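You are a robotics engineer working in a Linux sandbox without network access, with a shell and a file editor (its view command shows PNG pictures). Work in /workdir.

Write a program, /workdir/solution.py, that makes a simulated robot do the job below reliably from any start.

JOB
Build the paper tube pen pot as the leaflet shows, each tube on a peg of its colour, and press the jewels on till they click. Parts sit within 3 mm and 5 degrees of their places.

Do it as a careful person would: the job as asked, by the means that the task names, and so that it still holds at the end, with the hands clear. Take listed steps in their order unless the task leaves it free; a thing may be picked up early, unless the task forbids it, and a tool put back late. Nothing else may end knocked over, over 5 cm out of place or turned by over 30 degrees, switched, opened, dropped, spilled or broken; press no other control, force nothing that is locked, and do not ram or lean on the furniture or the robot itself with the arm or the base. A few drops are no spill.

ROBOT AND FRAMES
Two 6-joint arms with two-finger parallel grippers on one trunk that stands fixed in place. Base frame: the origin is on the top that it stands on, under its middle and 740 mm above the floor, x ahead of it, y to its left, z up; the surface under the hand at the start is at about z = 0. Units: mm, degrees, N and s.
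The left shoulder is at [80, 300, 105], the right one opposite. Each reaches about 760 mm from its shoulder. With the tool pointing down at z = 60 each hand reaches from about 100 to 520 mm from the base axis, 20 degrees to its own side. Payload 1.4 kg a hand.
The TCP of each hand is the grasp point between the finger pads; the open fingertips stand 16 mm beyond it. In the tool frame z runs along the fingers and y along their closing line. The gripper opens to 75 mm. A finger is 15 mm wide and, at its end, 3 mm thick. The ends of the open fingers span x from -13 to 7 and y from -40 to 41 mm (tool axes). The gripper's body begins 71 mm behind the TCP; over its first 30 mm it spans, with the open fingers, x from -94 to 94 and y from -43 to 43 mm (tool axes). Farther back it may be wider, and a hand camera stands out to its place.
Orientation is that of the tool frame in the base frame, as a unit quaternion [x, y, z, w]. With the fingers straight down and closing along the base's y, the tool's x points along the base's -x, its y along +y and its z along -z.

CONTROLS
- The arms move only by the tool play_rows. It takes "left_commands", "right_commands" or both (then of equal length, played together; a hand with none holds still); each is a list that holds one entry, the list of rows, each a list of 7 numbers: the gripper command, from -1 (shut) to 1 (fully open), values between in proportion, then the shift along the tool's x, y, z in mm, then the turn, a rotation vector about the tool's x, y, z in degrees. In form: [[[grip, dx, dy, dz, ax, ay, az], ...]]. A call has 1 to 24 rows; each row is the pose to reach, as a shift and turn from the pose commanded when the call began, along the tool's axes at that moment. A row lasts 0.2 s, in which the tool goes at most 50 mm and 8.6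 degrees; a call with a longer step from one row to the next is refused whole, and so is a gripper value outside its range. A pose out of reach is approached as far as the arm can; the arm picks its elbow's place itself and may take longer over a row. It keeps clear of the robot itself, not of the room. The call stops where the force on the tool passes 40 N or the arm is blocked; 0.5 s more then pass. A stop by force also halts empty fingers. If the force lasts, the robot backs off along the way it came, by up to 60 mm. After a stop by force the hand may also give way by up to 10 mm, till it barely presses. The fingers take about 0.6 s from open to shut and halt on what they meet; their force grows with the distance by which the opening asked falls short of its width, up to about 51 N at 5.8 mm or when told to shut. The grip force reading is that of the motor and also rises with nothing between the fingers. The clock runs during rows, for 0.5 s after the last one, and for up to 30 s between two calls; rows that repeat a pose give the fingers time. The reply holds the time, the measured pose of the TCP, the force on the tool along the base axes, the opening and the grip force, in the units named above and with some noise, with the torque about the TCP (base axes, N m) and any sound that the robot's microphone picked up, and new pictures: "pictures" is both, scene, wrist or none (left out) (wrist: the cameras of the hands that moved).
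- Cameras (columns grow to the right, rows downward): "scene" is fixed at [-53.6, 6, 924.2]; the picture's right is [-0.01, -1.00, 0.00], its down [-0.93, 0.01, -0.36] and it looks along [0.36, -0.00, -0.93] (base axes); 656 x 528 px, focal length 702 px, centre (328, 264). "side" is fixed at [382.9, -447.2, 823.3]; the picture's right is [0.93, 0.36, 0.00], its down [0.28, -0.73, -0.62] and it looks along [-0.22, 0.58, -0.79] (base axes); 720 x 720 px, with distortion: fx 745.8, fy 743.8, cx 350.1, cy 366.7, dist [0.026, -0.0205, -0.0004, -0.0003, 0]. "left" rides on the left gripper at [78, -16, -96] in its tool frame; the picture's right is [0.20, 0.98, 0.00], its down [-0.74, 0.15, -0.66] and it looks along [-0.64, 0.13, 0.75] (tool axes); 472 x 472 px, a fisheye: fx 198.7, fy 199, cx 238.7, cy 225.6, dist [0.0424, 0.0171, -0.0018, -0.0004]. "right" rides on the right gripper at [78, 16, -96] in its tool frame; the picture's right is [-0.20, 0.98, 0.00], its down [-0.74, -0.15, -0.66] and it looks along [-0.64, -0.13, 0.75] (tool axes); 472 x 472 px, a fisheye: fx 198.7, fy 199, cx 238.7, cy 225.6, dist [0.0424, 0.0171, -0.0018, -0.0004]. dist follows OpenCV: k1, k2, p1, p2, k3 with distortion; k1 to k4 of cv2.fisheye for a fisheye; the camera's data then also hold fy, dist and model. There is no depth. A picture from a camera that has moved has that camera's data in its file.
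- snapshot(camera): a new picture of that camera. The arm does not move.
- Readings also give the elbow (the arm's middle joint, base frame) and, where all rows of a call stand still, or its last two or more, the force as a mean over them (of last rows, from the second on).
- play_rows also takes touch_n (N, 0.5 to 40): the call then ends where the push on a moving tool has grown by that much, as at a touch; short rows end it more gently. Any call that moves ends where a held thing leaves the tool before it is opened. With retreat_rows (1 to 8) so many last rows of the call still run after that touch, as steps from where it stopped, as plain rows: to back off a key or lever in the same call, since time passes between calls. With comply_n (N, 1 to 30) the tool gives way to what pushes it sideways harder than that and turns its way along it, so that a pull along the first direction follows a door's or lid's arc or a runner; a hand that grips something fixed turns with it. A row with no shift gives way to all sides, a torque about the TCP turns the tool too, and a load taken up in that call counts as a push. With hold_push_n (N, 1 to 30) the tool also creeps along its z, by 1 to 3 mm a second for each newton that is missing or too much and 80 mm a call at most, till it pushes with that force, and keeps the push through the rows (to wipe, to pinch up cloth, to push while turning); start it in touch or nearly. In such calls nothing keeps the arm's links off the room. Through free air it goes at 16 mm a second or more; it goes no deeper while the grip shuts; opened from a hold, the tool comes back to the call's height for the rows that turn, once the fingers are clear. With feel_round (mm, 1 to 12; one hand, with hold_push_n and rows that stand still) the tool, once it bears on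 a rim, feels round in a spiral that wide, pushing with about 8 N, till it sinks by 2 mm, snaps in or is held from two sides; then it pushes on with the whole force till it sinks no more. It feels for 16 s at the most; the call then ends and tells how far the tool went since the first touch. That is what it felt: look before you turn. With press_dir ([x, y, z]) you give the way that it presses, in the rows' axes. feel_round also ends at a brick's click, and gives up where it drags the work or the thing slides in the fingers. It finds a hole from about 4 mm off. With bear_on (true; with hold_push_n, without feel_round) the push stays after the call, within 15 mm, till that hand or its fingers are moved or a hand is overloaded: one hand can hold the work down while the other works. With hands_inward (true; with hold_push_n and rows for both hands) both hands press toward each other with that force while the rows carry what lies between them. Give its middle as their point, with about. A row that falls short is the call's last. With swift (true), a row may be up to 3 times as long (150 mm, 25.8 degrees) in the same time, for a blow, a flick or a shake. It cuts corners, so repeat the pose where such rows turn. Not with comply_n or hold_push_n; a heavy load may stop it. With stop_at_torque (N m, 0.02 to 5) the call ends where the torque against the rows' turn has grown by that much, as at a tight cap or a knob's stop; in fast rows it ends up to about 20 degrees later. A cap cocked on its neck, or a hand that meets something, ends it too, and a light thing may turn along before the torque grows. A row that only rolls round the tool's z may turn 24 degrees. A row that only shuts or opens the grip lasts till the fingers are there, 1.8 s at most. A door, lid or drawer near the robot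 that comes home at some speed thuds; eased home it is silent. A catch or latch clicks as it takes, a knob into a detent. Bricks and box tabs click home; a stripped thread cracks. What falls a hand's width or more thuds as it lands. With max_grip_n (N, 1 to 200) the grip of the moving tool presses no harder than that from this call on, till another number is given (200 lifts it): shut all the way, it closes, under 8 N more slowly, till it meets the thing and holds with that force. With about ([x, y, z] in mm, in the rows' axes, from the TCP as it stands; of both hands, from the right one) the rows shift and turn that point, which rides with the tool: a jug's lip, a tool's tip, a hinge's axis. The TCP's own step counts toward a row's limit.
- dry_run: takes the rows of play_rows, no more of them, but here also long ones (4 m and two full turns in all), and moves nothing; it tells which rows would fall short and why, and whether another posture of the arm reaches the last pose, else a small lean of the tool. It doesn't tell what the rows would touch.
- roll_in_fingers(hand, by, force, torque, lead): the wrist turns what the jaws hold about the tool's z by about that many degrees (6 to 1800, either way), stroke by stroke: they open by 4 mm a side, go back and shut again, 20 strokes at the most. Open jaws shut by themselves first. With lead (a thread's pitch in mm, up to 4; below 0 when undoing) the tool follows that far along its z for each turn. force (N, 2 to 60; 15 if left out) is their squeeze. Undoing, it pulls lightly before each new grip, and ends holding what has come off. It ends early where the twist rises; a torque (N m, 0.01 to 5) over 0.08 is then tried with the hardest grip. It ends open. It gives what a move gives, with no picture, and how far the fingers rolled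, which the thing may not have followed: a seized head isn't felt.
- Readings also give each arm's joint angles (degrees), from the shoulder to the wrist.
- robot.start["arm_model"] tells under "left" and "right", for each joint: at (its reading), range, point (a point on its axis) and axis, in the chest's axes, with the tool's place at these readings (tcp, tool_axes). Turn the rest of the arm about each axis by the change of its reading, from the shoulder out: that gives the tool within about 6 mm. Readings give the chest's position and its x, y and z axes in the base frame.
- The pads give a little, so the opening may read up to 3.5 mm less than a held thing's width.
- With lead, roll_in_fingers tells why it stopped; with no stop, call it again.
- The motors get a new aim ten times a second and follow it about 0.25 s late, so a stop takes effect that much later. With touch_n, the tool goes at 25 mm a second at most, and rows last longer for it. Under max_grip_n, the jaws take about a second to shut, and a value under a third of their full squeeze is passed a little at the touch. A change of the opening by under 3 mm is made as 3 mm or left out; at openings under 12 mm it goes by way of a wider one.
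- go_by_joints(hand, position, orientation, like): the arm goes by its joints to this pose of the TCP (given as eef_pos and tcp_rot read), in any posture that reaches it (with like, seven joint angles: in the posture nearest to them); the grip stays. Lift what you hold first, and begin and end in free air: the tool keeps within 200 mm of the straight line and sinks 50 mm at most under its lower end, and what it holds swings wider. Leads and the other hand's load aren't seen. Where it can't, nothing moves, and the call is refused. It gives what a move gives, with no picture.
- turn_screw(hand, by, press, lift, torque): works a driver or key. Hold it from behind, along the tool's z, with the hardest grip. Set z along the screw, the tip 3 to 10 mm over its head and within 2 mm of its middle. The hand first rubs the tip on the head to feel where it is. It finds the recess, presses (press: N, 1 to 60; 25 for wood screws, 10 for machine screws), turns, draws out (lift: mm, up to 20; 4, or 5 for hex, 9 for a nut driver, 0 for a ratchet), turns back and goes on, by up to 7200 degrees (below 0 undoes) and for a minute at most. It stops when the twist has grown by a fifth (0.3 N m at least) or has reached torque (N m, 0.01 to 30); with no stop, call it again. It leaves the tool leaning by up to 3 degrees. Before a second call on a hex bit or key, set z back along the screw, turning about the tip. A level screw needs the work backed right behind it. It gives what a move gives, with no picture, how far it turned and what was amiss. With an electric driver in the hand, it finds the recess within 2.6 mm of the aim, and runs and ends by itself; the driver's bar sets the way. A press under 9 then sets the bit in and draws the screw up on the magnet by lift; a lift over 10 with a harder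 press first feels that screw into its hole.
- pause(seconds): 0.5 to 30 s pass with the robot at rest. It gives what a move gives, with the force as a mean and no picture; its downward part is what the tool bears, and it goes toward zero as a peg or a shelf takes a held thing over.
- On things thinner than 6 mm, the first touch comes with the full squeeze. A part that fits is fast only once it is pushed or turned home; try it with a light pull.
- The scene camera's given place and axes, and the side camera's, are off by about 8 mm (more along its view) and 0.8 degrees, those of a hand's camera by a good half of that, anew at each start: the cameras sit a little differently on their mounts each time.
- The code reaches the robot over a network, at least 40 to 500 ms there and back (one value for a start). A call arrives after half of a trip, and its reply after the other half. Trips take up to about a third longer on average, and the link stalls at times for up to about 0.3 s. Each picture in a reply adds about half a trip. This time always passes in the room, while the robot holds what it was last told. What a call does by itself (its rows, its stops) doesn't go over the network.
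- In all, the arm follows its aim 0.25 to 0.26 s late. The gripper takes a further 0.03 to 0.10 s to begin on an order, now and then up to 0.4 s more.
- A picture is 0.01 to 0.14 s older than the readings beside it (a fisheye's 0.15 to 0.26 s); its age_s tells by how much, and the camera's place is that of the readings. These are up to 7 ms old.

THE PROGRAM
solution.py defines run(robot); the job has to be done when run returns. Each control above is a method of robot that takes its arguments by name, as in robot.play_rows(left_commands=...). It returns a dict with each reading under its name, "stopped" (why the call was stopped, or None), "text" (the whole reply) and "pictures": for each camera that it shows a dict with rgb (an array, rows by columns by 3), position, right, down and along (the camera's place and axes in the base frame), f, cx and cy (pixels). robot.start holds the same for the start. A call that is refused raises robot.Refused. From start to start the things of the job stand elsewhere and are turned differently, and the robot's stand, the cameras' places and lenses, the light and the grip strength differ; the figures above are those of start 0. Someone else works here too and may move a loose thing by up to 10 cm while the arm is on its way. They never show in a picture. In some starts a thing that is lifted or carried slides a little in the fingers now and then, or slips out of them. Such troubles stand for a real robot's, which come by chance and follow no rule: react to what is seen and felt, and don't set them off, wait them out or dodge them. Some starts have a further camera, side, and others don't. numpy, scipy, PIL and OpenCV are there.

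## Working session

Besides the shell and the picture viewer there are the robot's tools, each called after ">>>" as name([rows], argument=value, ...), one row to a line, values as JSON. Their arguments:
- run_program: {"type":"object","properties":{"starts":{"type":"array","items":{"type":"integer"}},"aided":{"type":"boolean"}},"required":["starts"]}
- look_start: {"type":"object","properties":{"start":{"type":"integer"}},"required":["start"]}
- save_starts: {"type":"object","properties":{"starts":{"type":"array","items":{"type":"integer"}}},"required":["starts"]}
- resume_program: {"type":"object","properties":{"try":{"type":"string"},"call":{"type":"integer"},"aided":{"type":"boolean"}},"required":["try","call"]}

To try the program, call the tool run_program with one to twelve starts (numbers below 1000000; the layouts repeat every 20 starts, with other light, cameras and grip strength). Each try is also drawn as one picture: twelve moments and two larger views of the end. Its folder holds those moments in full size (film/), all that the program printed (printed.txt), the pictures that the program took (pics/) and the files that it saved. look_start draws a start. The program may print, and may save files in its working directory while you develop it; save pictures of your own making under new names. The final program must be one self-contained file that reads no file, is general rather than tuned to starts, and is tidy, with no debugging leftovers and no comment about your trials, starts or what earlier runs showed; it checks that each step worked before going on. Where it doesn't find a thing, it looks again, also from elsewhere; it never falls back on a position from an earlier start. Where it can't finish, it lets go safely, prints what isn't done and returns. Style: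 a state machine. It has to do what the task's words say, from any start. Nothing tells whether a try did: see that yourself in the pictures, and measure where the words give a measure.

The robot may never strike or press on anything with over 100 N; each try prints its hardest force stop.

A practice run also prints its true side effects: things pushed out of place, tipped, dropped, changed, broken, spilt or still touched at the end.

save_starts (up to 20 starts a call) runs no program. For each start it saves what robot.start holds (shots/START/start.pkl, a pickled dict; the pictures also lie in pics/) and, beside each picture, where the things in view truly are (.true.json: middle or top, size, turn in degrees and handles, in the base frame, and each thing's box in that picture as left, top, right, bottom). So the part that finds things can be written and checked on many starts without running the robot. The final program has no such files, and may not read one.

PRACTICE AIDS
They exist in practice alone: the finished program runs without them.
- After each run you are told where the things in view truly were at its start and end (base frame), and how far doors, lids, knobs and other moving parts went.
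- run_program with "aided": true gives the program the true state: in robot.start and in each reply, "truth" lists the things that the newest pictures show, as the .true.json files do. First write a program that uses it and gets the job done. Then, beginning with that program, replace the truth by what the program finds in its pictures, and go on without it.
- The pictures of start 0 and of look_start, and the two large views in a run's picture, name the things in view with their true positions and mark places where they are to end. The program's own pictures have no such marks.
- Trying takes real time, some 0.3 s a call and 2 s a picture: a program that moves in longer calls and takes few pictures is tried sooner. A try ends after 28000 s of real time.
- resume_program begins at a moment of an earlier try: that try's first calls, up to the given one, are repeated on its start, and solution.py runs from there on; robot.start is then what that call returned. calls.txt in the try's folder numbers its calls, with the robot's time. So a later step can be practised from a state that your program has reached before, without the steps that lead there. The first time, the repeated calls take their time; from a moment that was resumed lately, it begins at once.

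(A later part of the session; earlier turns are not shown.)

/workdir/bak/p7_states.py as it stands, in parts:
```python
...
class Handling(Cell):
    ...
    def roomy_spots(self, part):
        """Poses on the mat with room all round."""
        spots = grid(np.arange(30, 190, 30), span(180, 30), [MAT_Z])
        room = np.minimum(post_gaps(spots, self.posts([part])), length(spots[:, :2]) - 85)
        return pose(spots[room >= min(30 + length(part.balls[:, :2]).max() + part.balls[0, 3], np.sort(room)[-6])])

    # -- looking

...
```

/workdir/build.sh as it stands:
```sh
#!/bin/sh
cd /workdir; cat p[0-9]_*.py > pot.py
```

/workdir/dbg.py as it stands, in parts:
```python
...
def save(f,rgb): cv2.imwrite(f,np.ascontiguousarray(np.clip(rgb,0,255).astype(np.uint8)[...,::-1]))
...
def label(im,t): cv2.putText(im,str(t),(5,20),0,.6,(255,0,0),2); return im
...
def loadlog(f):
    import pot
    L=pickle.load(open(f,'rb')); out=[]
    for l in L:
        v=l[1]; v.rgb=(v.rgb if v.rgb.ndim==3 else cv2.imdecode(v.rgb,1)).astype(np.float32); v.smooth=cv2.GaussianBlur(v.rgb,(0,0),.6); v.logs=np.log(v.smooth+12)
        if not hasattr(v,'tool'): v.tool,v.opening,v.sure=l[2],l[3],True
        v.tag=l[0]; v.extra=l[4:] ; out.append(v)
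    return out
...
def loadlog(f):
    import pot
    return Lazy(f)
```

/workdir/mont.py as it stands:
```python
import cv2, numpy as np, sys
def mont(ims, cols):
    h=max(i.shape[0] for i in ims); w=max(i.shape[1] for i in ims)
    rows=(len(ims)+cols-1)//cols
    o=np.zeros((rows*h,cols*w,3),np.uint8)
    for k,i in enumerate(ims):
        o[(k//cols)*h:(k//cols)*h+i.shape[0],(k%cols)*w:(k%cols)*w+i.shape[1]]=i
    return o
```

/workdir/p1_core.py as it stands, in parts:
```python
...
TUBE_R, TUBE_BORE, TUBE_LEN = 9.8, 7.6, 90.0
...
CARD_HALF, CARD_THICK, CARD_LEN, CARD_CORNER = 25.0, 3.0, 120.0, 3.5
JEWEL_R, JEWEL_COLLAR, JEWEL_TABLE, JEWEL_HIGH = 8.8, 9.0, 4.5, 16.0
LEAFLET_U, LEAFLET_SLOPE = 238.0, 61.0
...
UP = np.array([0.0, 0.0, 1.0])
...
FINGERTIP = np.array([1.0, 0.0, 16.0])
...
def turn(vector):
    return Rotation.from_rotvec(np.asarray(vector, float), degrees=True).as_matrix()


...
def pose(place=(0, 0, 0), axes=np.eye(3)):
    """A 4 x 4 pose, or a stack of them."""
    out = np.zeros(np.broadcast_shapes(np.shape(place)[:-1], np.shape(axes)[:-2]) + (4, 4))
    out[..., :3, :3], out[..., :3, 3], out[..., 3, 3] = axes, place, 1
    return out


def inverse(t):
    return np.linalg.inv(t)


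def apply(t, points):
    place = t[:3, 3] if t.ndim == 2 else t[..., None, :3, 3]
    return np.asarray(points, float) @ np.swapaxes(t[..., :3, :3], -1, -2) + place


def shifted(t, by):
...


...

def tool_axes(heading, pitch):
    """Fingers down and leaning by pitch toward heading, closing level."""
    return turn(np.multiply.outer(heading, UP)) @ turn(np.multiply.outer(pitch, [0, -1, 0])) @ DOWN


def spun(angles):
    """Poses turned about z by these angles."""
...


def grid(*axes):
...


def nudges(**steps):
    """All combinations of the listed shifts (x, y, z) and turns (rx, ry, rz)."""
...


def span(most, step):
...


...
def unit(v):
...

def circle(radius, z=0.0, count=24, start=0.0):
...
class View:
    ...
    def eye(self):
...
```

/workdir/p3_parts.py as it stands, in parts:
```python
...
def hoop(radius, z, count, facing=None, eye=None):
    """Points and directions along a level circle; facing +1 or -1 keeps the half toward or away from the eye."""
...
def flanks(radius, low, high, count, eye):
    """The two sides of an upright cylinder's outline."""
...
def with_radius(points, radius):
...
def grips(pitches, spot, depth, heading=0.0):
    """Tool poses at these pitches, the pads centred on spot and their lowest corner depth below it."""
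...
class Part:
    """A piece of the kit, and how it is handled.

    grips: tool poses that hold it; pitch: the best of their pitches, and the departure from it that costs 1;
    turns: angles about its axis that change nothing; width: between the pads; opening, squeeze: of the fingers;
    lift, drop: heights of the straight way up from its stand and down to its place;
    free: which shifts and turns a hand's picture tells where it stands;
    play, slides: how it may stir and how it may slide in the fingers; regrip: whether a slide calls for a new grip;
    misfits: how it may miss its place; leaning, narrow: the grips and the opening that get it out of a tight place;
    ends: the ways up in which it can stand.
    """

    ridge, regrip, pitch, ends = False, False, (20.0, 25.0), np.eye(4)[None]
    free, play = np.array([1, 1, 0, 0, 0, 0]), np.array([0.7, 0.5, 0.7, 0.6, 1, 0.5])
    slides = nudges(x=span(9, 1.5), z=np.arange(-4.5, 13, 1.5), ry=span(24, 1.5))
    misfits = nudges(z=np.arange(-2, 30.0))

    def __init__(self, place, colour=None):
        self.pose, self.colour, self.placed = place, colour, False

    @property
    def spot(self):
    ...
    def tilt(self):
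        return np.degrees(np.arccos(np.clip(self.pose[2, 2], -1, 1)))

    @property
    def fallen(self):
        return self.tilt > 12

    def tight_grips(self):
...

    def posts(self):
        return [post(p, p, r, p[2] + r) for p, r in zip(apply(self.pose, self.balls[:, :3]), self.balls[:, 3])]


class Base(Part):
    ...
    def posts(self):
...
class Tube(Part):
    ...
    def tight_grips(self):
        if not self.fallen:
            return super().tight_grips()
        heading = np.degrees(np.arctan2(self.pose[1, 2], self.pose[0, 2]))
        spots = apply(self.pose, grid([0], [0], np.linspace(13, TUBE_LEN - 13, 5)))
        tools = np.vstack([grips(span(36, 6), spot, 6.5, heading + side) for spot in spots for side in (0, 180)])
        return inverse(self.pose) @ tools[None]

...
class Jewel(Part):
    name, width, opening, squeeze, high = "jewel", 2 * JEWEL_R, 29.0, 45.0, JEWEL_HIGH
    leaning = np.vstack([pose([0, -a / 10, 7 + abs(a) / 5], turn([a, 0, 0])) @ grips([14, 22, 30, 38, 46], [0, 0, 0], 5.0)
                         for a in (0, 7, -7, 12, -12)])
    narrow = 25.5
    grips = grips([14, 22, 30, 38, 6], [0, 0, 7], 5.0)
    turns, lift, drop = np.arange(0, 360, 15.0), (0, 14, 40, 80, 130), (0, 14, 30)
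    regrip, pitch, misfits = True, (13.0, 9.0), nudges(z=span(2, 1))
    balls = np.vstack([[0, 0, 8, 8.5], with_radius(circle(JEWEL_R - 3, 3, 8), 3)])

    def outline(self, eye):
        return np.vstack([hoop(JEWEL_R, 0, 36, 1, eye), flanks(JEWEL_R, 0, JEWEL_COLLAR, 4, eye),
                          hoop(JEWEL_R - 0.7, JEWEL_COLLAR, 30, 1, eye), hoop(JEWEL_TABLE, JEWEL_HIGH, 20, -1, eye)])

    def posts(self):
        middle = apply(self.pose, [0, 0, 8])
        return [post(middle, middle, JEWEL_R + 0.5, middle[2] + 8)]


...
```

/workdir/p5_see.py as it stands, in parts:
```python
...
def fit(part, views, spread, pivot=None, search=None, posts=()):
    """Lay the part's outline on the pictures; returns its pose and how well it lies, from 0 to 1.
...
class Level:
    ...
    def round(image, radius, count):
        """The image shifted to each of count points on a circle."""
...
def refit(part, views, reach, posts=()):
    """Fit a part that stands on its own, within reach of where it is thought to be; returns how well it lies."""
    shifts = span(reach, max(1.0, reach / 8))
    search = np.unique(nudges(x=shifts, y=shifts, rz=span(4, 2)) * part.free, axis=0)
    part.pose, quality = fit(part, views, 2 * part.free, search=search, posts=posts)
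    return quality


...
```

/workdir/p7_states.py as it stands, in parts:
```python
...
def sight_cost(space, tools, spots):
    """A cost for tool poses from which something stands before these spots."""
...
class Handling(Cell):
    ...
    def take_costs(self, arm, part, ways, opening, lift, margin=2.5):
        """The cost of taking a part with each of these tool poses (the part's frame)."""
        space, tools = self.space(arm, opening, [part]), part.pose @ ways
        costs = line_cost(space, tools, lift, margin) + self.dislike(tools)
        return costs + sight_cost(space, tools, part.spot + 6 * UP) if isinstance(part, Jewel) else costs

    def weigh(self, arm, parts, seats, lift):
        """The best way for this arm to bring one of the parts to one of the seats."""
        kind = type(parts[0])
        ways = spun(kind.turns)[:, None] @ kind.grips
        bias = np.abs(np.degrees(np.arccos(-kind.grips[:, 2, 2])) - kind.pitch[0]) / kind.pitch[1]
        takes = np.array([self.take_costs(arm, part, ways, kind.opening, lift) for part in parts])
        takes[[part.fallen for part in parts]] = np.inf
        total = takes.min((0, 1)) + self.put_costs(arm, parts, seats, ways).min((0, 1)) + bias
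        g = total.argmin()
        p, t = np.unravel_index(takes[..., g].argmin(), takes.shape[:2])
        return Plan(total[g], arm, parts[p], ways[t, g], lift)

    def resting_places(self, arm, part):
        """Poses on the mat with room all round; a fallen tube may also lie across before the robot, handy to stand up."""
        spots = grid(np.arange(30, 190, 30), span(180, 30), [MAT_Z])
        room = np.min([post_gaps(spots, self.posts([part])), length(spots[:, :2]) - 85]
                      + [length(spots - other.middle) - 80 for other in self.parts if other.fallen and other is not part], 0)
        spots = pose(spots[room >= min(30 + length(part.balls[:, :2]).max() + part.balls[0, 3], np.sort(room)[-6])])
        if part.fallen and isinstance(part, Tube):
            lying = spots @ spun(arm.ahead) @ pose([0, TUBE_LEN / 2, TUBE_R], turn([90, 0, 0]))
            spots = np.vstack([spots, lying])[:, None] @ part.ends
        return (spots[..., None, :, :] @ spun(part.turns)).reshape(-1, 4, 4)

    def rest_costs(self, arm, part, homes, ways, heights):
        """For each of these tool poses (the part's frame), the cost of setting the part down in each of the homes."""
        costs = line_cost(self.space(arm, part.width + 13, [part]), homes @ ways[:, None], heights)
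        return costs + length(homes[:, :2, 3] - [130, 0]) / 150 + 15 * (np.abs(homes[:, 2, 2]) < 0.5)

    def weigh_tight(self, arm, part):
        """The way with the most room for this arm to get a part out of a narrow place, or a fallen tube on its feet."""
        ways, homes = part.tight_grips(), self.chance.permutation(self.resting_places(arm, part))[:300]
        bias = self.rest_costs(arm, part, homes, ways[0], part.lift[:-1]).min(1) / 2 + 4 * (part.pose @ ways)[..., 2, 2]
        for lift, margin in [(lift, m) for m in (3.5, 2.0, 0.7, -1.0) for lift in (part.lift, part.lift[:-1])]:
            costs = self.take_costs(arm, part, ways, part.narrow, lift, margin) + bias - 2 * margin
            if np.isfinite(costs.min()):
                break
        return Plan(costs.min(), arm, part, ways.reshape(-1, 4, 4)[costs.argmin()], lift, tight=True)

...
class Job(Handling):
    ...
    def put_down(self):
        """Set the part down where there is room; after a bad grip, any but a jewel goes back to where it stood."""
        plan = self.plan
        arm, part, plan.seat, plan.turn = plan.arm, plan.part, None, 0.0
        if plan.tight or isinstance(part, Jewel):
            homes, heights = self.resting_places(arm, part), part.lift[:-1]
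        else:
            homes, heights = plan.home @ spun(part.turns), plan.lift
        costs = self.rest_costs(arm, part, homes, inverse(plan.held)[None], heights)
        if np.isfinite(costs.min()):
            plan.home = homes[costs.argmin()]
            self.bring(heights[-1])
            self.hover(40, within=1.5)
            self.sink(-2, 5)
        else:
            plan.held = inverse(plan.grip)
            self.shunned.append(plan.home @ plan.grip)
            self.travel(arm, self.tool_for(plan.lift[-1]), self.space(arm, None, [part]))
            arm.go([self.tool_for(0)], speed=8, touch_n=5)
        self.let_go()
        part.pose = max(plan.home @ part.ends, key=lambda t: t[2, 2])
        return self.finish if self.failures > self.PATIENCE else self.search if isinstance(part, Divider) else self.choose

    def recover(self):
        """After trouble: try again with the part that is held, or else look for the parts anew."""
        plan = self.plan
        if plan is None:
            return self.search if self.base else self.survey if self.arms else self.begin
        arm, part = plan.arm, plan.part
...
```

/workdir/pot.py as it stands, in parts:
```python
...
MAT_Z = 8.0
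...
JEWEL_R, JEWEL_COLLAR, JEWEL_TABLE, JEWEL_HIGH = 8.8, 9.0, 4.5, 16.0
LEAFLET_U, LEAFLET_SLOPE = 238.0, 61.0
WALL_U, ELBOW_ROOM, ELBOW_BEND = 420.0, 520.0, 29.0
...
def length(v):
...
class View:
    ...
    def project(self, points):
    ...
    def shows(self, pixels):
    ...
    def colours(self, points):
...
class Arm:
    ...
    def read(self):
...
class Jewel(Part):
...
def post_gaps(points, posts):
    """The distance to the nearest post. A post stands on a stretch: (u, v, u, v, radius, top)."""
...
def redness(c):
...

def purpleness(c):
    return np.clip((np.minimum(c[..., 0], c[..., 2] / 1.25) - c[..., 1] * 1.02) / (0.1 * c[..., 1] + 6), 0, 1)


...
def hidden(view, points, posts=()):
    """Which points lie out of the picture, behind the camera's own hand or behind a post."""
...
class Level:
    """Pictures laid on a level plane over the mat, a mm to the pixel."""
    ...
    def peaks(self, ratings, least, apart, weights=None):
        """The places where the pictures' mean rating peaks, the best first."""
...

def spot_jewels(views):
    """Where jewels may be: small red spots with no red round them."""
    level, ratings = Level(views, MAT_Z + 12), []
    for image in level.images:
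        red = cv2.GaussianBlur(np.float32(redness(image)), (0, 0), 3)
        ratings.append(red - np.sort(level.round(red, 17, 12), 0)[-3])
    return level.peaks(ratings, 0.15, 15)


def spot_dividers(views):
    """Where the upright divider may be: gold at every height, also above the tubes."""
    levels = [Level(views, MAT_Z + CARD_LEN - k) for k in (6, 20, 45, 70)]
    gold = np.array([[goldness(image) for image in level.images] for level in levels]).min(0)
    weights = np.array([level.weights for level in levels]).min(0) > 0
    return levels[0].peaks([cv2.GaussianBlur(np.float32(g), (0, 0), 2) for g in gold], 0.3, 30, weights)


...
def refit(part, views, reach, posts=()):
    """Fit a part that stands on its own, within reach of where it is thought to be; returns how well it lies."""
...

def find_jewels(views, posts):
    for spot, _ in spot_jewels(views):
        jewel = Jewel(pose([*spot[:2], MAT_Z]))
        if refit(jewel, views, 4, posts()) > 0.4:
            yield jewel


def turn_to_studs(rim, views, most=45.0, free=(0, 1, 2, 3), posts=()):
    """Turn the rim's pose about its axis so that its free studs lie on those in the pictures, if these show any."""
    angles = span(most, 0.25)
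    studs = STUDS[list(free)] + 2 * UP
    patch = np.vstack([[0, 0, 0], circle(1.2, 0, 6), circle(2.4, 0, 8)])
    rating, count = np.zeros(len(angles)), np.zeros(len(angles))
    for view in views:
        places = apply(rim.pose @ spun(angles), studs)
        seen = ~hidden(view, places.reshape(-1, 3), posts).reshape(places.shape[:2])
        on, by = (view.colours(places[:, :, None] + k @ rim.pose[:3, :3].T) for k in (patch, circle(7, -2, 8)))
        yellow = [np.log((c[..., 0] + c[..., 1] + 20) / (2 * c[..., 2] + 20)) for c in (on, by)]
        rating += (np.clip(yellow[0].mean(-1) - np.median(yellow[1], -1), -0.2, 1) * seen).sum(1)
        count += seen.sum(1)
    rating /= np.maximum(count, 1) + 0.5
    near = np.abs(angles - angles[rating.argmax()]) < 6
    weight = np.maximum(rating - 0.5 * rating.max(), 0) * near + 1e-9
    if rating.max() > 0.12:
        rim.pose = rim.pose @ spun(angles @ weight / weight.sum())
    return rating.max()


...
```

```bash
cd /workdir && cat t16.py t54.py dbg.py; grep -n "" runs/036_start171/out.txt | sed -n '/596s/,$p' | cut -c1-200 | head -70; ls runs/036_start171
```

```text
import sys
from dbg import *
from pot import *
run=sys.argv[1]; idx=list(map(int,sys.argv[2].split(','))); sc=int(sys.argv[3]) if len(sys.argv)>3 else 2
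w=int(sys.argv[4]) if len(sys.argv)>4 else 500
L=loadlog(f'runs/{run}/log.pkl'); ims=[]
for i in idx:
    v=L[i]; (base,parts,fx),k,held=v.extra
    ps=[p for p in parts if p.placed and p.name in('rim',)]
    c=None
    if k is not None:
        p=parts[k]
        if held is not None: p.pose=v.tool@held
        ps=[p]+[q for q in ps if q is not p]
    if v.tool is not None: c=apply(v.tool,[0,0,25])
    elif not ps: ps=parts
    v.tag=f'{i} {v.tag}'
    ims.append(show(v,ps,c,sc,w))
n=3 if len(ims)>4 else 2
while len(ims)%n: ims.append(ims[0]*0)
save('v/a.png',np.vstack([np.hstack(ims[i:i+n]) for i in range(0,len(ims),n)]))
import sys
from dbg import *
from pot import *
L=pickle.load(open(f'runs/{sys.argv[1]}/log.pkl','rb')); ims=[]
for i in map(int,sys.argv[2].split(',')):
    v=L[i][1]; v.rgb=cv2.imdecode(v.rgb,1).astype(np.float32)
    if v.tool is None: continue
    im=big(v,1,.7); ims.append(label(im,i))
    (base,parts,fx),k,held=L[i][4:7]; print(i,[(p.spot.round(),p.placed) for p in parts if p.name=='jewel' and not p.placed])
while len(ims)%4: ims.append(ims[0]*0)
save('v/a.png',np.vstack([np.hstack(ims[i:i+4]) for i in range(0,len(ims),4)]))
import cv2, json, pickle, numpy as np
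from mont import mont
np.set_printoptions(suppress=True,linewidth=200,precision=2)
def load(f):
    d=json.load(open(f+'.json')); d['rgb']=cv2.imread(f+'.png')[...,::-1].copy(); return d
def save(f,rgb): cv2.imwrite(f,np.ascontiguousarray(np.clip(rgb,0,255).astype(np.uint8)[...,::-1]))
def big(v,sc=2,gam=.75): return (255*(np.clip(cv2.resize(v.rgb,None,fx=sc,fy=sc,interpolation=cv2.INTER_CUBIC),0,255)/255)**gam).astype(np.uint8)
def dots(im,uv,col,sc=2,r=0):
    for p in np.reshape(uv,(-1,2)):
        if np.isfinite(p).all() and abs(p).max()<3000: cv2.circle(im,tuple(np.round((p+.5)*sc-.5).astype(int).tolist()),r,col,-1 if r==0 else 1)
def ortho(v,u0,u1,v0,v1,z,res):
    X,Y=np.meshgrid(np.arange(u1,u0,-res),np.arange(v1,v0,-res),indexing='ij')
    uv=v.project(np.stack([X,Y,np.full(X.shape,z,float)],-1)).astype(np.float32)
    return np.clip(cv2.remap(v.rgb,uv[...,0],uv[...,1],cv2.INTER_CUBIC),0,255).astype(np.uint8)
def label(im,t): cv2.putText(im,str(t),(5,20),0,.6,(255,0,0),2); return im
def start(s): return pickle.load(open(f'/workdir/shots/{s}/start.pkl','rb'))
def truth(s):
    import glob; th={}
    for f in glob.glob(f'/workdir/shots/{s}/pics/*.true.json'):
        for t in json.load(open(f))['things']: th[(t['name'],tuple(t['centre']))]=t
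    return list(th.values())
def tri(obs):
    A=np.zeros((3,3));b=np.zeros(3);R=[]
    for v,p in obs:
        d=v.own_rays(np.array(p,float))@v.pose[:3,:3].T; P=np.eye(3)-np.outer(d,d); A+=P; b+=P@v.eye; R.append((P,v.eye))
    x=np.linalg.solve(A,b); return x,[round(float(np.linalg.norm(P@(x-e))),1) for P,e in R]
def loadlog(f):
    import pot
    L=pickle.load(open(f,'rb')); out=[]
    for l in L:
        v=l[1]; v.rgb=(v.rgb if v.rgb.ndim==3 else cv2.imdecode(v.rgb,1)).astype(np.float32); v.smooth=cv2.GaussianBlur(v.rgb,(0,0),.6); v.logs=np.log(v.smooth+12)
        if not hasattr(v,'tool'): v.tool,v.opening,v.sure=l[2],l[3],True
        v.tag=l[0]; v.extra=l[4:] ; out.append(v)
    return out
def scene(s):
    import pot
    v=pot.View(start(s)['pictures']['scene']); m,e=pot.find_mat(v); return v.at(e),m
def show(v,parts,c=None,sc=4,w=500,posts=(),gam=.7):
    import pot
    im=big(v,sc,gam)
    for p in parts:
        pts,_=pot.contour(p,p.pose,v,posts); dots(im,v.project(pot.apply(p.pose,pts)),(0,255,0),sc,1)
        if p.name=='rim': dots(im,v.project(p.studs()+[0,0,2]),(255,0,0),sc,2)
    if c is None: c=pot.apply(parts[0].pose,parts[0].balls[:,:3]).mean(0) if hasattr(parts[0],'balls') else parts[0].spot
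    p=(v.project(c)*sc).astype(int); x0=np.clip(p[0]-w//2,0,max(0,im.shape[1]-w)); y0=np.clip(p[1]-w//2,0,max(0,im.shape[0]-w))
    return label(im[y0:y0+w,x0:x0+w].copy(),getattr(v,'tag',''))
def plot(series,xr,yr,w=300,h=220,title=''):
    im=np.full((h,w,3),255,np.uint8)
    f=lambda x,y:(int((x-xr[0])/(xr[1]-xr[0])*w),int(h-(y-yr[0])/(yr[1]-yr[0])*h))
    cv2.line(im,f(xr[0],0),f(xr[1],0),(180,180,180)); cv2.line(im,f(0,yr[0]),f(0,yr[1]),(180,180,180)); cv2.rectangle(im,(0,0),(w-1,h-1),(0,0,0))
    for (X,Y),c in zip(series,[(220,0,0),(0,0,220),(0,150,0),(200,120,0)]*5):
        for x,y in zip(X,Y):
            if np.isfinite(x+y): cv2.circle(im,f(np.clip(x,*xr),np.clip(y,*yr)),2,c,-1)
    cv2.putText(im,title,(3,14),0,.45,(0,0,0)); return im
def rd(r,n):
    import pot
    return pot.pose(r[n+'_eef_pos'],pot.Rotation.from_quat(r[n+'_tcp_rot']).as_matrix())
class Lazy:
    def __init__(s,f): s.L=pickle.load(open(f,'rb'))
    def __len__(s): return len(s.L)
    def __getitem__(s,i):
        import copy
        l=s.L[i]; v=copy.copy(l[1]); v.rgb=cv2.imdecode(v.rgb,1).astype(np.float32); v.smooth=cv2.GaussianBlur(v.rgb,(0,0),.6); v.logs=np.log(v.smooth+12)
        v.tag=l[0]; v.extra=copy.deepcopy(l[4:]); return v
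def loadlog(f):
    import pot
    return Lazy(f)
280:596s #312    TEXT ['heard: thud', 'stopped in row 13 (left hand): the held thing left the tool; the commanded pose is now the measured one'] [1.1, -0.5, -1.2]
281:596s #312 TROUBLE in carry Trouble('the left arm was stopped on its way: stopped in row 13 (left hand): the held thing left the tool; the commanded pose is now the measured one') v288
282:599s #314 STATE recover -> search
283:630s #325 search [('d', None), ('r', None), ('j', None), ('j', None), ('j', None)] 12 v297
284:630s #325 CHOOSE right  jewel at [ 88.3 -37.1] cost -7.1 rel 3 pitch 14
285:668s #339     watch v310 d=[-0.  0.  0.  0.  0. -0.] gain=0.00 op=17.2 off=[  8.3 -10.4 128.7] tilt=0.5 F=[-1.3, -0.2, -0.6]
286:669s #340     watch v311 d=[ 0. -0. -0. -0. -0.  0.] gain=0.00 op=17.2 off=[ 0.6  2.9 81.8] tilt=0.1 F=[-0.6, -1.0, -0.1]
287:672s #341     watch v312 d=[-0.  0.  0.  0.  0.  0.] gain=0.00 op=17.2 off=[-0.2 -0.2 39.3] tilt=0.4 F=[1.2, -0.6, 0.1]
288:675s #342     watch v313 d=[ 0. -0.  0. -0.  0. -0.] gain=0.00 op=17.2 off=[-1.  -1.6  0.1] tilt=0.3 F=[-0.8, -0.1, 3.4]
289:678s #344 STATE put_down -> choose
290:678s #344 CHOOSE right  jewel at [150. -60.] cost 2.7 rel -3 pitch 14
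291:690s #351     watch v320 d=[ 0.  0.  0. -0. -0.  0.] gain=0.01 op=16.8 off=[ -3.6  -1.6 129.9] tilt=0.2 F=[-1.6, -0.8, -1.2]
292:693s #352     watch v321 d=[ 0. -0.  0.  0.  0. -0.] gain=0.00 op=16.8 off=[-1.5  2.8 28.9] tilt=0.6 F=[0.6, 1.1, 0.6]
293:693s #352   carry seat 1 turn 0.0
294:694s #353     watch v322 d=[ 0.  0. -0. -0. -0. -0.] gain=0.00 op=16.8 off=[-0.6 -0.4 14.6] tilt=0.1 F=[0.5, 1.3, 0.7]
295:694s #353       rim [  0.5   0.4  -0.1  -0.   -0.3 -90.5] off [-1.1 -0.7 14.8]
296:695s #354     watch v323 d=[ 0.  0.  0. -0.  0. -0.] gain=0.00 op=16.8 off=[ 0.6 -0.1  9.2] tilt=0.2 F=[0.0, 0.4, 0.9]
297:695s #354       rim [  0.5   0.4  -0.   -0.   -0.3 -90.5] off [ 0.6 -0.2  9.1]
298:696s #355     watch v324 d=[ 0. -0. -0.  0. -0.  0.] gain=0.00 op=16.8 off=[ 0.5 -0.3  7. ] tilt=0.2 F=[-0.8, 0.1, 0.2]
299:696s #355       rim [  0.5   0.4  -0.1  -0.   -0.3 -90.5] off [ 0.5 -0.3  7.1]
300:698s #356    TEXT ["stopped in row 5 (right hand): the force on the tool changed by as much as was asked; the commanded pose now lies on the row's line, as far along as t"] [1.1, -0.4, -0.1]
301:698s #356     watch v325 d=[ 0. -0.  0. -0. -0. -0.] gain=0.00 op=16.8 off=[1.  0.  1.2] tilt=0.2 F=[1.1, -0.4, -0.1]
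302:698s #356       rim [  1.3   0.3  -0.   -0.   -0.3 -90.5] off [0.3 0.2 1.1]
303:700s #357    TEXT ['heard: snap'] [-0.7, -0.5, 10.5]
304:701s #358       crown v326 [ 1.3  0.3  0.   0.  -0.  -0.5] miss 1.6
305:705s #360       crown v327 [ 1.2  0.3  0.  -0.   0.  -0.6] miss 1.7
306:705s #360   placed v327 [ 0.1 -0.  -0.2  0.  -0.   0. ] 0.89 True
307:705s #360 TROUBLE in choose Trouble('no jewel for this step is seen') v327
308:705s #360 STATE recover -> search
309:736s #371 search [('d', None), ('r', None), ('j', None), ('j', None), ('j', None)] 12 v336
310:736s #371 TROUBLE in choose Trouble('no jewel for this step is seen') v336
311:736s #371 STATE recover -> search
312:768s #382 search [('d', None), ('r', None), ('j', None), ('j', None), ('j', None)] 12 v345
313:768s #382 TROUBLE in choose Trouble('no jewel for this step is seen') v345
314:768s #382 STATE recover -> search
315:802s #393 search [('d', None), ('r', None), ('j', None), ('j', None), ('j', None), ('j', None)] 12 v354
316:802s #393 TROUBLE in choose Trouble('no arm can bring a jewel to its place') v354
317:802s #393 STATE recover -> search
318:844s #405 search [('d', None), ('r', None), ('j', None), ('j', None), ('j', None)] 12 v363
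319:844s #405 TROUBLE in choose Trouble('no jewel for this step is seen') v363
320:844s #405 STATE recover -> search
321:877s #416 search [('d', None), ('r', None), ('j', None), ('j', None), ('j', None), ('j', None)] 12 v372
322:877s #416 TROUBLE in choose Trouble('no arm can bring a jewel to its place') v372
323:877s #416 STATE recover -> search
324:918s #427 search [('d', None), ('r', None), ('j', None), ('j', None), ('j', None), ('j', None)] 12 v381
325:918s #427 TROUBLE in choose Trouble('no arm can bring a jewel to its place') v381
326:918s #427 STATE give_up -> finish
327:918s #427 cpu 100
calls.txt
film
film.png
log.pkl
moves.pkl
out.txt
pics
printed.txt
snap.pkl
solution.py
```

```bash
cd /workdir && cat > t56.py <<'EOF'
import sys
from dbg import *
from pot import *
run=sys.argv[1]; a,b=map(int,sys.argv[2].split('-')); c=np.array(list(map(float,sys.argv[3].split(','))))
L=loadlog(f'runs/{run}/log.pkl'); ims=[]
for i in range(a,b+1):
    v=L[i]; p=v.project(c)
    if not v.shows(p): continue
    im=cv2.getRectSubPix(v.rgb,(48,48),tuple(map(float,p)))
    im=(255*(np.clip(cv2.resize(im,None,fx=5,fy=5,interpolation=cv2.INTER_CUBIC),0,255)/255)**.7).astype(np.uint8)
    d=v.eye-c
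    ims.append(label(im,f'{i} e{np.degrees(np.arcsin(d[2]/length(d))):.0f} d{length(d):.0f}'))
while len(ims)%6: ims.append(ims[0]*0)
save('v/a.png',np.vstack([np.hstack(ims[i:i+6]) for i in range(0,len(ims),6)]))
EOF
python t56.py 036_start171 328-354 72,24,16
```

```text
(no output)
```

View /workdir/v/a.png

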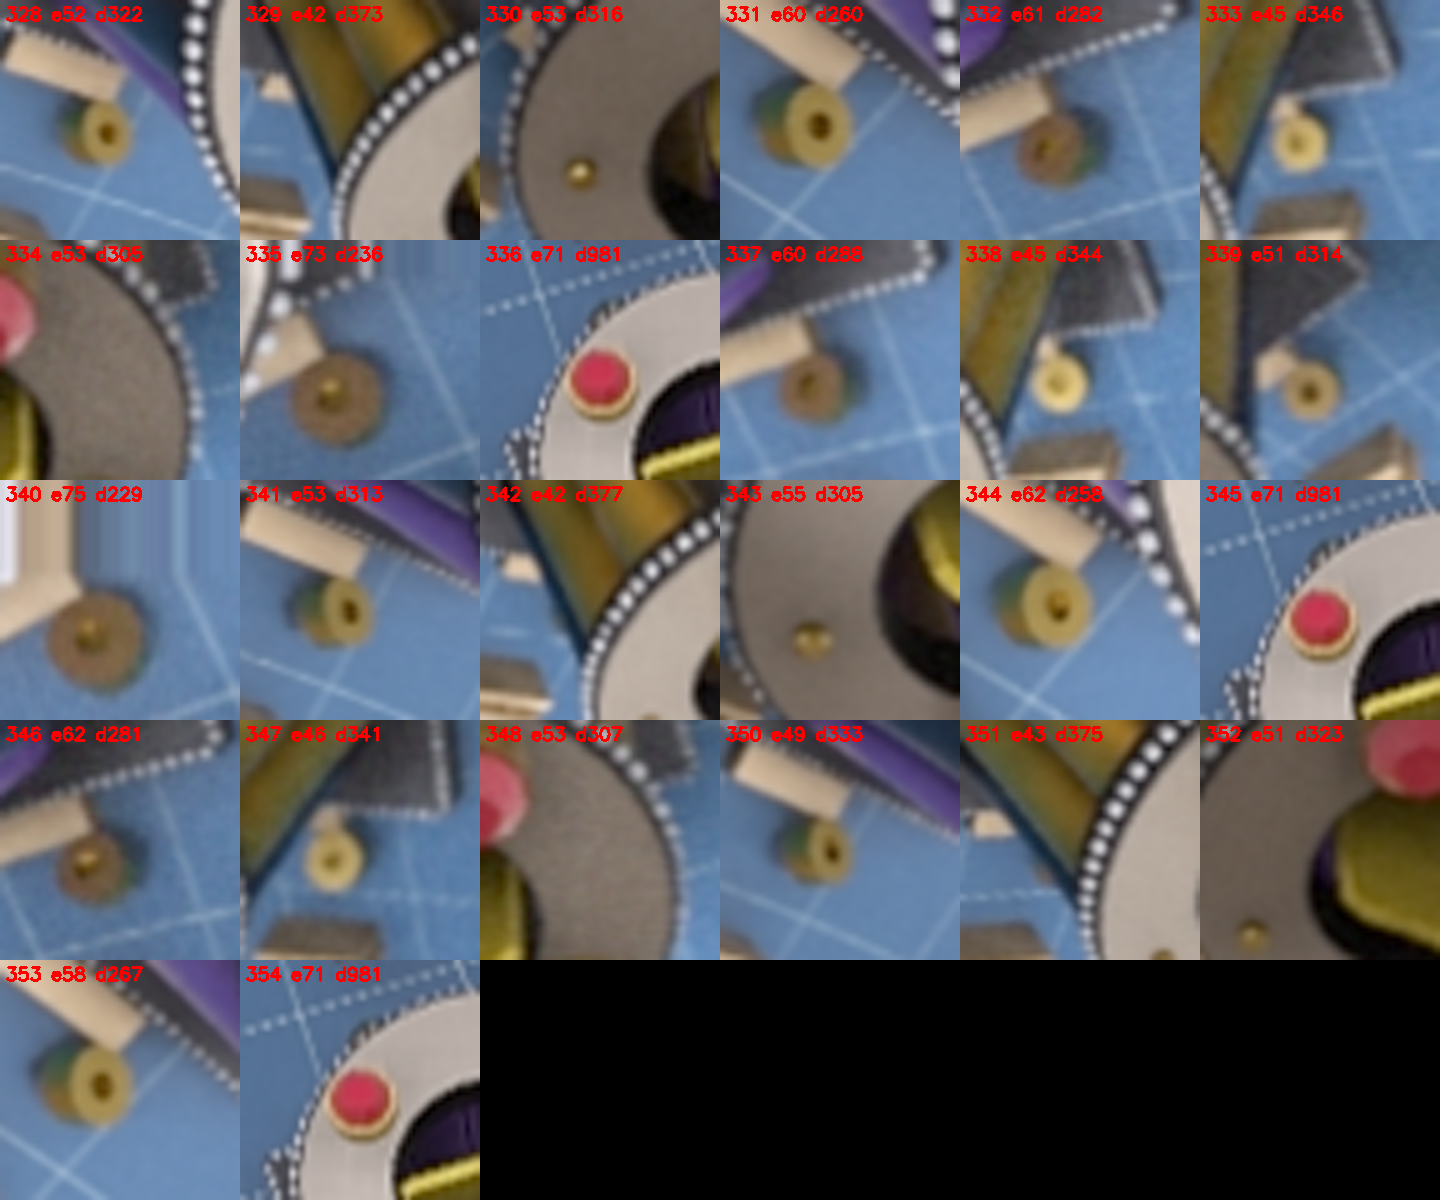

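```bash
cd /workdir && python - <<'EOF'
s=open('p3_parts.py').read()
s=s.replace('''    ends: the ways up in which it can stand.
    """

    ridge, regrip, pitch, ends = False, False, (20.0, 25.0), np.eye(4)[None]
''','''    ends: the ways up in which it can stand; steady: the tilt up to which it counts as standing.
    """

    ridge, regrip, pitch, ends, steady = False, False, (20.0, 25.0), np.eye(4)[None], 12.0
''')
s=s.replace('''        return np.degrees(np.arccos(np.clip(self.pose[2, 2], -1, 1)))

    @property
    def fallen(self):
        return self.tilt > 12
''','''        return tilt_of(self.pose)

    @property
    def fallen(self):
        return self.tilt > self.steady

    @property
    def heading(self):
        return np.degrees(np.arctan2(self.pose[1, 2], self.pose[0, 2]))

    @property
    def footing(self):
        """The axes along which it is free."""
        return self.pose
''')
s=s.replace('''        heading = np.degrees(np.arctan2(self.pose[1, 2], self.pose[0, 2]))
        spots = apply(self.pose, grid([0], [0], np.linspace(13, TUBE_LEN - 13, 5)))
        tools = np.vstack([grips(span(36, 6), spot, 6.5, heading + side) for spot in spots for side in (0, 180)])
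''','''        spots = apply(self.pose, grid([0], [0], np.linspace(13, TUBE_LEN - 13, 5)))
        tools = np.vstack([grips(span(36, 6), spot, 6.5, self.heading + side) for spot in spots for side in (0, 180)])
''')
old=s[s.index("    regrip, pitch, misfits = True, (13.0, 9.0)"):s.index("    def posts(self):\n        middle = apply(self.pose, [0, 0, 8])")]
new='''    regrip, pitch, misfits, steady = True, (13.0, 9.0), nudges(z=span(2, 1)), 35.0
    balls = np.vstack([[0, 0, 8, 8.5], with_radius(circle(JEWEL_R - 3, 3, 8), 3)])

    @property
    def free(self):
        return np.array([1, 1, 0.3, 0, 0, 3]) if self.fallen else Part.free

    @property
    def footing(self):
        return pose(self.middle) if self.fallen else self.pose

    @staticmethod
    def laid(spots, axes):
        """Poses with these axes in which it rests on the level of the spots, its middle over them."""
        up, side = axes[..., 2, 2], length(axes[..., 2, :2])
        low = np.min([z * up - r * side for r, z in ((JEWEL_R, 0), (JEWEL_R, JEWEL_COLLAR), (JEWEL_TABLE, JEWEL_HIGH))], 0)
        return pose(spots - axes[..., 2] * [JEWEL_HIGH / 2, JEWEL_HIGH / 2, 0] - low[..., None] * UP, axes)

    def tight_grips(self):
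        """A toppled jewel is taken by its collar with the very fingertips, so that the hand can tip it either way."""
        if not self.fallen:
            return super().tight_grips()
        heading, lean, pitch = grid(self.heading + np.arange(0, 360, 7.5 if self.tilt > 150 else 180), [0, 7, -7, 12, -12],
                                    [-34, -24, -12, 0, 10, 20, 30, 40]).T
        tools = spun(heading) @ pose(np.c_[0 * lean, -lean / 10, np.abs(lean) / 6], turn(lean[:, None] * [1, 0, 0]))
        tools = tools @ pose(axes=tool_axes(0 * pitch, pitch)) @ pose(4.5 * UP - FINGERTIP)
        return inverse(self.pose) @ shifted(tools, apply(self.pose, JEWEL_COLLAR / 2 * UP))[None]

    def outline(self, eye):
        rise = unit(eye)[2]
        collar = [flanks(JEWEL_R, 0, JEWEL_COLLAR, 4, eye), hoop(JEWEL_R - 0.7 * (rise > 0), JEWEL_COLLAR, 30, 1, eye)]
        foot = [hoop(JEWEL_R, 0, 36, 1, eye)] if rise > 0 else [hoop(JEWEL_R, 0, 36)] + [hoop(JEWEL_BORE, 0, 10)] * (rise < -0.4)
        table = [hoop(JEWEL_TABLE, JEWEL_HIGH, 20, -1 if eye[2] > JEWEL_HIGH else 1, eye)] * (rise > -0.7)
        return np.vstack(foot + collar + table)

'''
s=s.replace(old,new)
open('p3_parts.py','w').write(s)
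s=open('p1_core.py').read()
s=s.replace("JEWEL_R, JEWEL_COLLAR, JEWEL_TABLE, JEWEL_HIGH = 8.8, 9.0, 4.5, 16.0","JEWEL_R, JEWEL_BORE, JEWEL_COLLAR, JEWEL_TABLE, JEWEL_HIGH = 8.8, 3.0, 9.0, 4.5, 16.0")
s=s.replace('''def tool_axes(heading, pitch):''','''def tilt_of(t):
    return np.degrees(np.arccos(np.clip(t[..., 2, 2], -1, 1)))


def tool_axes(heading, pitch):''')
open('p1_core.py','w').write(s)
s=open('p5_see.py').read()
s=s.replace("part.pose, quality = fit(part, views, 2 * part.free, search=search, posts=posts)","part.pose, quality = fit(part, views, 2 * part.free, part.footing, search, posts)")
open('p5_see.py','w').write(s)
s=open('p7_states.py').read()
s=s.replace("sight_cost(space, tools, part.spot + 6 * UP)","sight_cost(space, tools, part.middle - 2 * UP)")
s=s.replace("bias = np.abs(np.degrees(np.arccos(-kind.grips[:, 2, 2])) - kind.pitch[0]) / kind.pitch[1]","bias = np.abs(tilt_of(-kind.grips) - kind.pitch[0]) / kind.pitch[1]")
s=s.replace('''        """Poses on the mat with room all round; a fallen tube may also lie across before the robot, handy to stand up."""
''','''        """Poses on the mat with room all round.

        A fallen tube may also lie across before the robot, handy to stand up; a held jewel that has toppled is only
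        tipped as far as the hand can tip.
        """
''')
s=s.replace('''        if part.fallen and isinstance(part, Tube):
            lying =''','''        if part.fallen and isinstance(part, Jewel):
            axes = tool_axes(*grid(np.arange(0, 360, 15), [-34, -26, 32, 40]).T) @ self.plan.held[:3, :3]
            return part.laid(spots[:, None, :3, 3], axes).reshape(-1, 4, 4)
        if part.fallen and isinstance(part, Tube):
            lying =''')
s=s.replace('''        return costs + length(homes[:, :2, 3] - [130, 0]) / 150 + 15 * (np.abs(homes[:, 2, 2]) < 0.5)
''','''        return costs + length(homes[:, :2, 3] - [130, 0]) / 150 + tilt_of(homes[:, None] @ part.ends).min(1) * part.eager
''')
old=s[s.index('        """The way with the most room for this arm to get'):s.index("        for lift, margin in [(lift, m) for m in (3.5")]
new='''        """The way with the most room for this arm to get a part out of a narrow place, or a fallen one on its feet."""
        ways = part.tight_grips()
        if part.fallen and isinstance(part, Jewel):
            bias = tilt_of(-ways) * part.eager
        else:
            homes = self.chance.permutation(self.resting_places(arm, part))[:300]
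            bias = self.rest_costs(arm, part, homes, ways[0], part.lift[:-1]).min(1) / 2 + 4 * (part.pose @ ways)[..., 2, 2]
'''
s=s.replace(old,new)
s=s.replace('''        part.pose = max(plan.home @ part.ends, key=lambda t: t[2, 2])
        return self.finish if self.failures > self.PATIENCE else self.search if isinstance(part, Divider) else self.choose
''','''        part.pose = max(plan.home @ part.ends, key=lambda t: t[2, 2])
        if self.failures > self.PATIENCE:
            return self.finish
        if isinstance(part, Divider) or (isinstance(part, Jewel) and part.tilt > 1):
            self.parts.remove(part)
            return self.search
        return self.choose
''')
s=s.replace("* part.eager","/ 5")
open('p7_states.py','w').write(s)
EOF
grep -n "/ 5" p7_states.py; ./build.sh; cat fake.py
```

```text
153:        return costs + length(homes[:, :2, 3] - [130, 0]) / 150 + tilt_of(homes[:, None] @ part.ends).min(1) / 5
159:            bias = tilt_of(-ways) / 5
# kinematic stand-in for planning tests
from pot import *; from dbg import *
class Fake:
    def __init__(s,k): s.start=start(k); s.state=dict(s.start); s.rows=0
    def play_rows(s,**k):
        for n in ('left','right'):
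            if n+'_commands' in k:
                r=k[n+'_commands'][0][-1]; s.rows+=len(k[n+'_commands'][0])
                t=pose(s.state[n+'_eef_pos'],Rotation.from_quat(s.state[n+'_tcp_rot']).as_matrix())@pose(r[1:4],turn(r[4:]))
                s.state[n+'_eef_pos']=t[:3,3]; s.state[n+'_tcp_rot']=Rotation.from_matrix(t[:3,:3]).as_quat(); s.state[n+'_opening']=(r[0]+1)*37.5
        return dict(s.state,pictures={},stopped=None)
import os
def mats():
    if not os.path.exists('/workdir/mats.pkl'): pickle.dump([find_mat(View(start(s)['pictures']['scene'])) for s in range(20)],open('/workdir/mats.pkl','wb'))
    return pickle.load(open('/workdir/mats.pkl','rb'))
```

```bash
cd /workdir && python - <<'EOF'
s=open('p5_see.py').read()
s=s.replace('''def purpleness(c):''','''def warmth(c):
    return np.clip(4 * np.log((c[..., 0] + 8) / (c[..., 2] + 8)) - 1.4, 0, 1)


def purpleness(c):''')
old=s[s.index("def spot_jewels(views):"):s.index("def spot_dividers")]
new='''def spot_jewels(views, tint):
    """Where jewels may be: small spots of this tint with none of it round them."""
    level, ratings = Level(views, MAT_Z + 12), []
    for image in level.images:
        tinted = cv2.GaussianBlur(np.float32(tint(image)), (0, 0), 3)
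        ratings.append(tinted - np.sort(level.round(tinted, 17, 12), 0)[-3])
    return level.peaks(ratings, 0.15, 15)


'''
s=s.replace(old,new)
old=s[s.index("def find_jewels(views, posts):"):s.index("def turn_to_studs")]
new='''def stone_misfit(jewel, views, posts):
    """The share of the jewel's face that is red in the pictures where it should be gold, or the other way round."""
    rings = [(2.2, 16, 0, 1), (5.5, 14, 0.9, 0.45), (6.6, 12, 0.9, 0.45), (JEWEL_R, 5, 1, 0), (JEWEL_R, 2, 1, 0), (5.5, 0, 0, -1)]
    own = np.vstack([circle(radius, z, 12) for radius, z, _, _ in rings])
    points = apply(jewel.pose, own)
    normals = np.vstack([circle(out, up, 12) for _, _, out, up in rings]) @ jewel.pose[:3, :3].T
    wrong, weight = 0.0, 1e-6
    for view in views:
        facing = np.maximum((unit(view.eye - points) * normals).sum(1) - 0.3, 0) * ~hidden(view, points, posts)
        wrong += facing @ np.abs(redness(view.colours(points)) - (own[:, 2] > JEWEL_COLLAR))
        weight += facing.sum()
    return wrong / weight


def find_jewels(views, posts):
    """The jewels on the mat: standing, on their sides or on their heads."""
    rests = np.vstack([[[0, 0], [0, 180]], grid(np.arange(0, 360, 30), JEWEL_LIES)])
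    for tint in (redness, warmth):
        for spot, _ in spot_jewels(views, tint):
            tries = []
            for heading, tilt in rests if post_gaps(spot[None], posts())[0] > 0 else ():
                jewel = Jewel(Jewel.laid(np.r_[spot[:2], MAT_Z], turn(heading * UP) @ turn([0, tilt, 0])))
                tries.append((refit(jewel, views, 4, posts()) - stone_misfit(jewel, views, posts()), jewel))
                if tries[0][0] > 0.6:
                    break
            if tries and max(rating for rating, _ in tries) > 0.35:
                yield max(tries, key=lambda t: t[0])[1]


'''
s=s.replace(old,new)
open('p5_see.py','w').write(s)
s=open('p1_core.py').read()
s=s.replace("LEAFLET_U, LEAFLET_SLOPE","JEWEL_LIES = (90.0, 121.6)  # its tilt on its collar's side and on its stone's\nLEAFLET_U, LEAFLET_SLOPE",1)
open('p1_core.py','w').write(s)
EOF
./build.sh; cat > t57.py <<'EOF'
# jewel hypotheses in the survey/search views of runs
import sys,glob,time
from dbg import *
from pot import *
def groups(L):
    out=[];cur=[]
    for i,l in enumerate(L.L):
        if l[0] in('survey','search'): cur.append(i)
        elif l[0]=='scene' and cur: out.append((cur[-8:] if L.L[cur[0]][0]=='search' else cur,i)); cur=[]
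    return out
def views_of(L,g):
    cur,i=g
    if L.L[cur[0]][0]=='survey':
        keep=[]
        for a in('left','right'):
            k=[c for c in cur if L.L[c][1].arm==a]; keep+=k[len(k)//2:]
        cur=keep
    vs=[L[k] for k in cur+[i]]
    for k in range(i+1,len(L)):
        if L.L[k][4][0] is not None and (L.L[k][0]!='scene' or k>i): nxt=L[k].extra[0]; break
    else: nxt=vs[-1].extra[0]
    if vs[-1].extra[0][0] is not None: nxt=vs[-1].extra[0]
    base,parts,fx=nxt
    posts=fx+[q for p in [base]+parts if p.name!='jewel' or p.placed for q in p.posts()]
    return vs,posts,[p for p in parts if p.name=='jewel' and not p.placed]
if __name__=='__main__':
  for run in sys.argv[1:]:
    L=loadlog(f'runs/{run}/log.pkl')
    for g in groups(L):
        vs,posts,known=views_of(L,g); done=[]
        for tint in(redness,warmth):
            for spot,r in spot_jewels(vs,tint):
                gp=post_gaps(spot[None],posts)[0]
                if gp<=0 or any(length(spot-d)<12 for d in done): continue
                done.append(spot); res=[]; t=time.time()
                for h,tl in np.vstack([[[0,0],[0,180]],grid(np.arange(0,360,30),JEWEL_LIES)]):
                    j=Jewel(Jewel.laid(np.r_[spot[:2],MAT_Z],turn(h*UP)@turn([0,tl,0])))
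                    q=refit(j,vs,4,posts); m=stone_misfit(j,vs,posts); res.append((q-m,q,m,j.tilt,j.heading,*j.middle))
                res=np.array(res); k=2+res[2:,0].argmax()
                print(run[4:],g[1],tint.__name__[0],spot[:2],f'{r:.2f} up {res[0,1]:.2f}-{res[0,2]:.2f} inv {res[1,1]:.2f}-{res[1,2]:.2f} side {res[k,1]:.2f}-{res[k,2]:.2f}',res[res[:,0].argmax(),3:].round(1),f'{time.time()-t:.0f}s',flush=True)
EOF
timeout 560 python t57.py 036_start171
```

```text
Traceback (most recent call last):
  File "/workdir/t57.py", line 38, in <module>
    q=refit(j,vs,4,posts); m=stone_misfit(j,vs,posts); res.append((q-m,q,m,j.tilt,j.heading,*j.middle))
  File "/workdir/pot.py", line 1286, in refit
    part.pose, quality = fit(part, views, 2 * part.free, part.footing, search, posts)
                         ~~~^^^^^^^^^^^^^^^^^^^^^^^^^^^^^^^^^^^^^^^^^^^^^^^^^^^^^^^^^
  File "/workdir/pot.py", line 1119, in fit
    points, normals = contour(part, part.pose, view, posts)
                      ~~~~~~~^^^^^^^^^^^^^^^^^^^^^^^^^^^^^^
  File "/workdir/pot.py", line 1084, in contour
    lines = part.outline(apply(inverse(place), view.eye))
  File "/workdir/pot.py", line 861, in outline
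    table = [hoop(JEWEL_TABLE, JEWEL_HIGH, 20, -1 if eye[2] > JEWEL_HIGH else 1, eye)] * (rise > -0.7)
            ~~~~~~~~~~~~~~~~~~~~~~~~~~~~~~~~~~~~~~~~~~~~~~~~~~~~~~~~~~~~~~~~~~~~~~~~~~~^~~~~~~~~~~~~~~
TypeError: can't multiply sequence by non-int of type 'numpy.bool'
```

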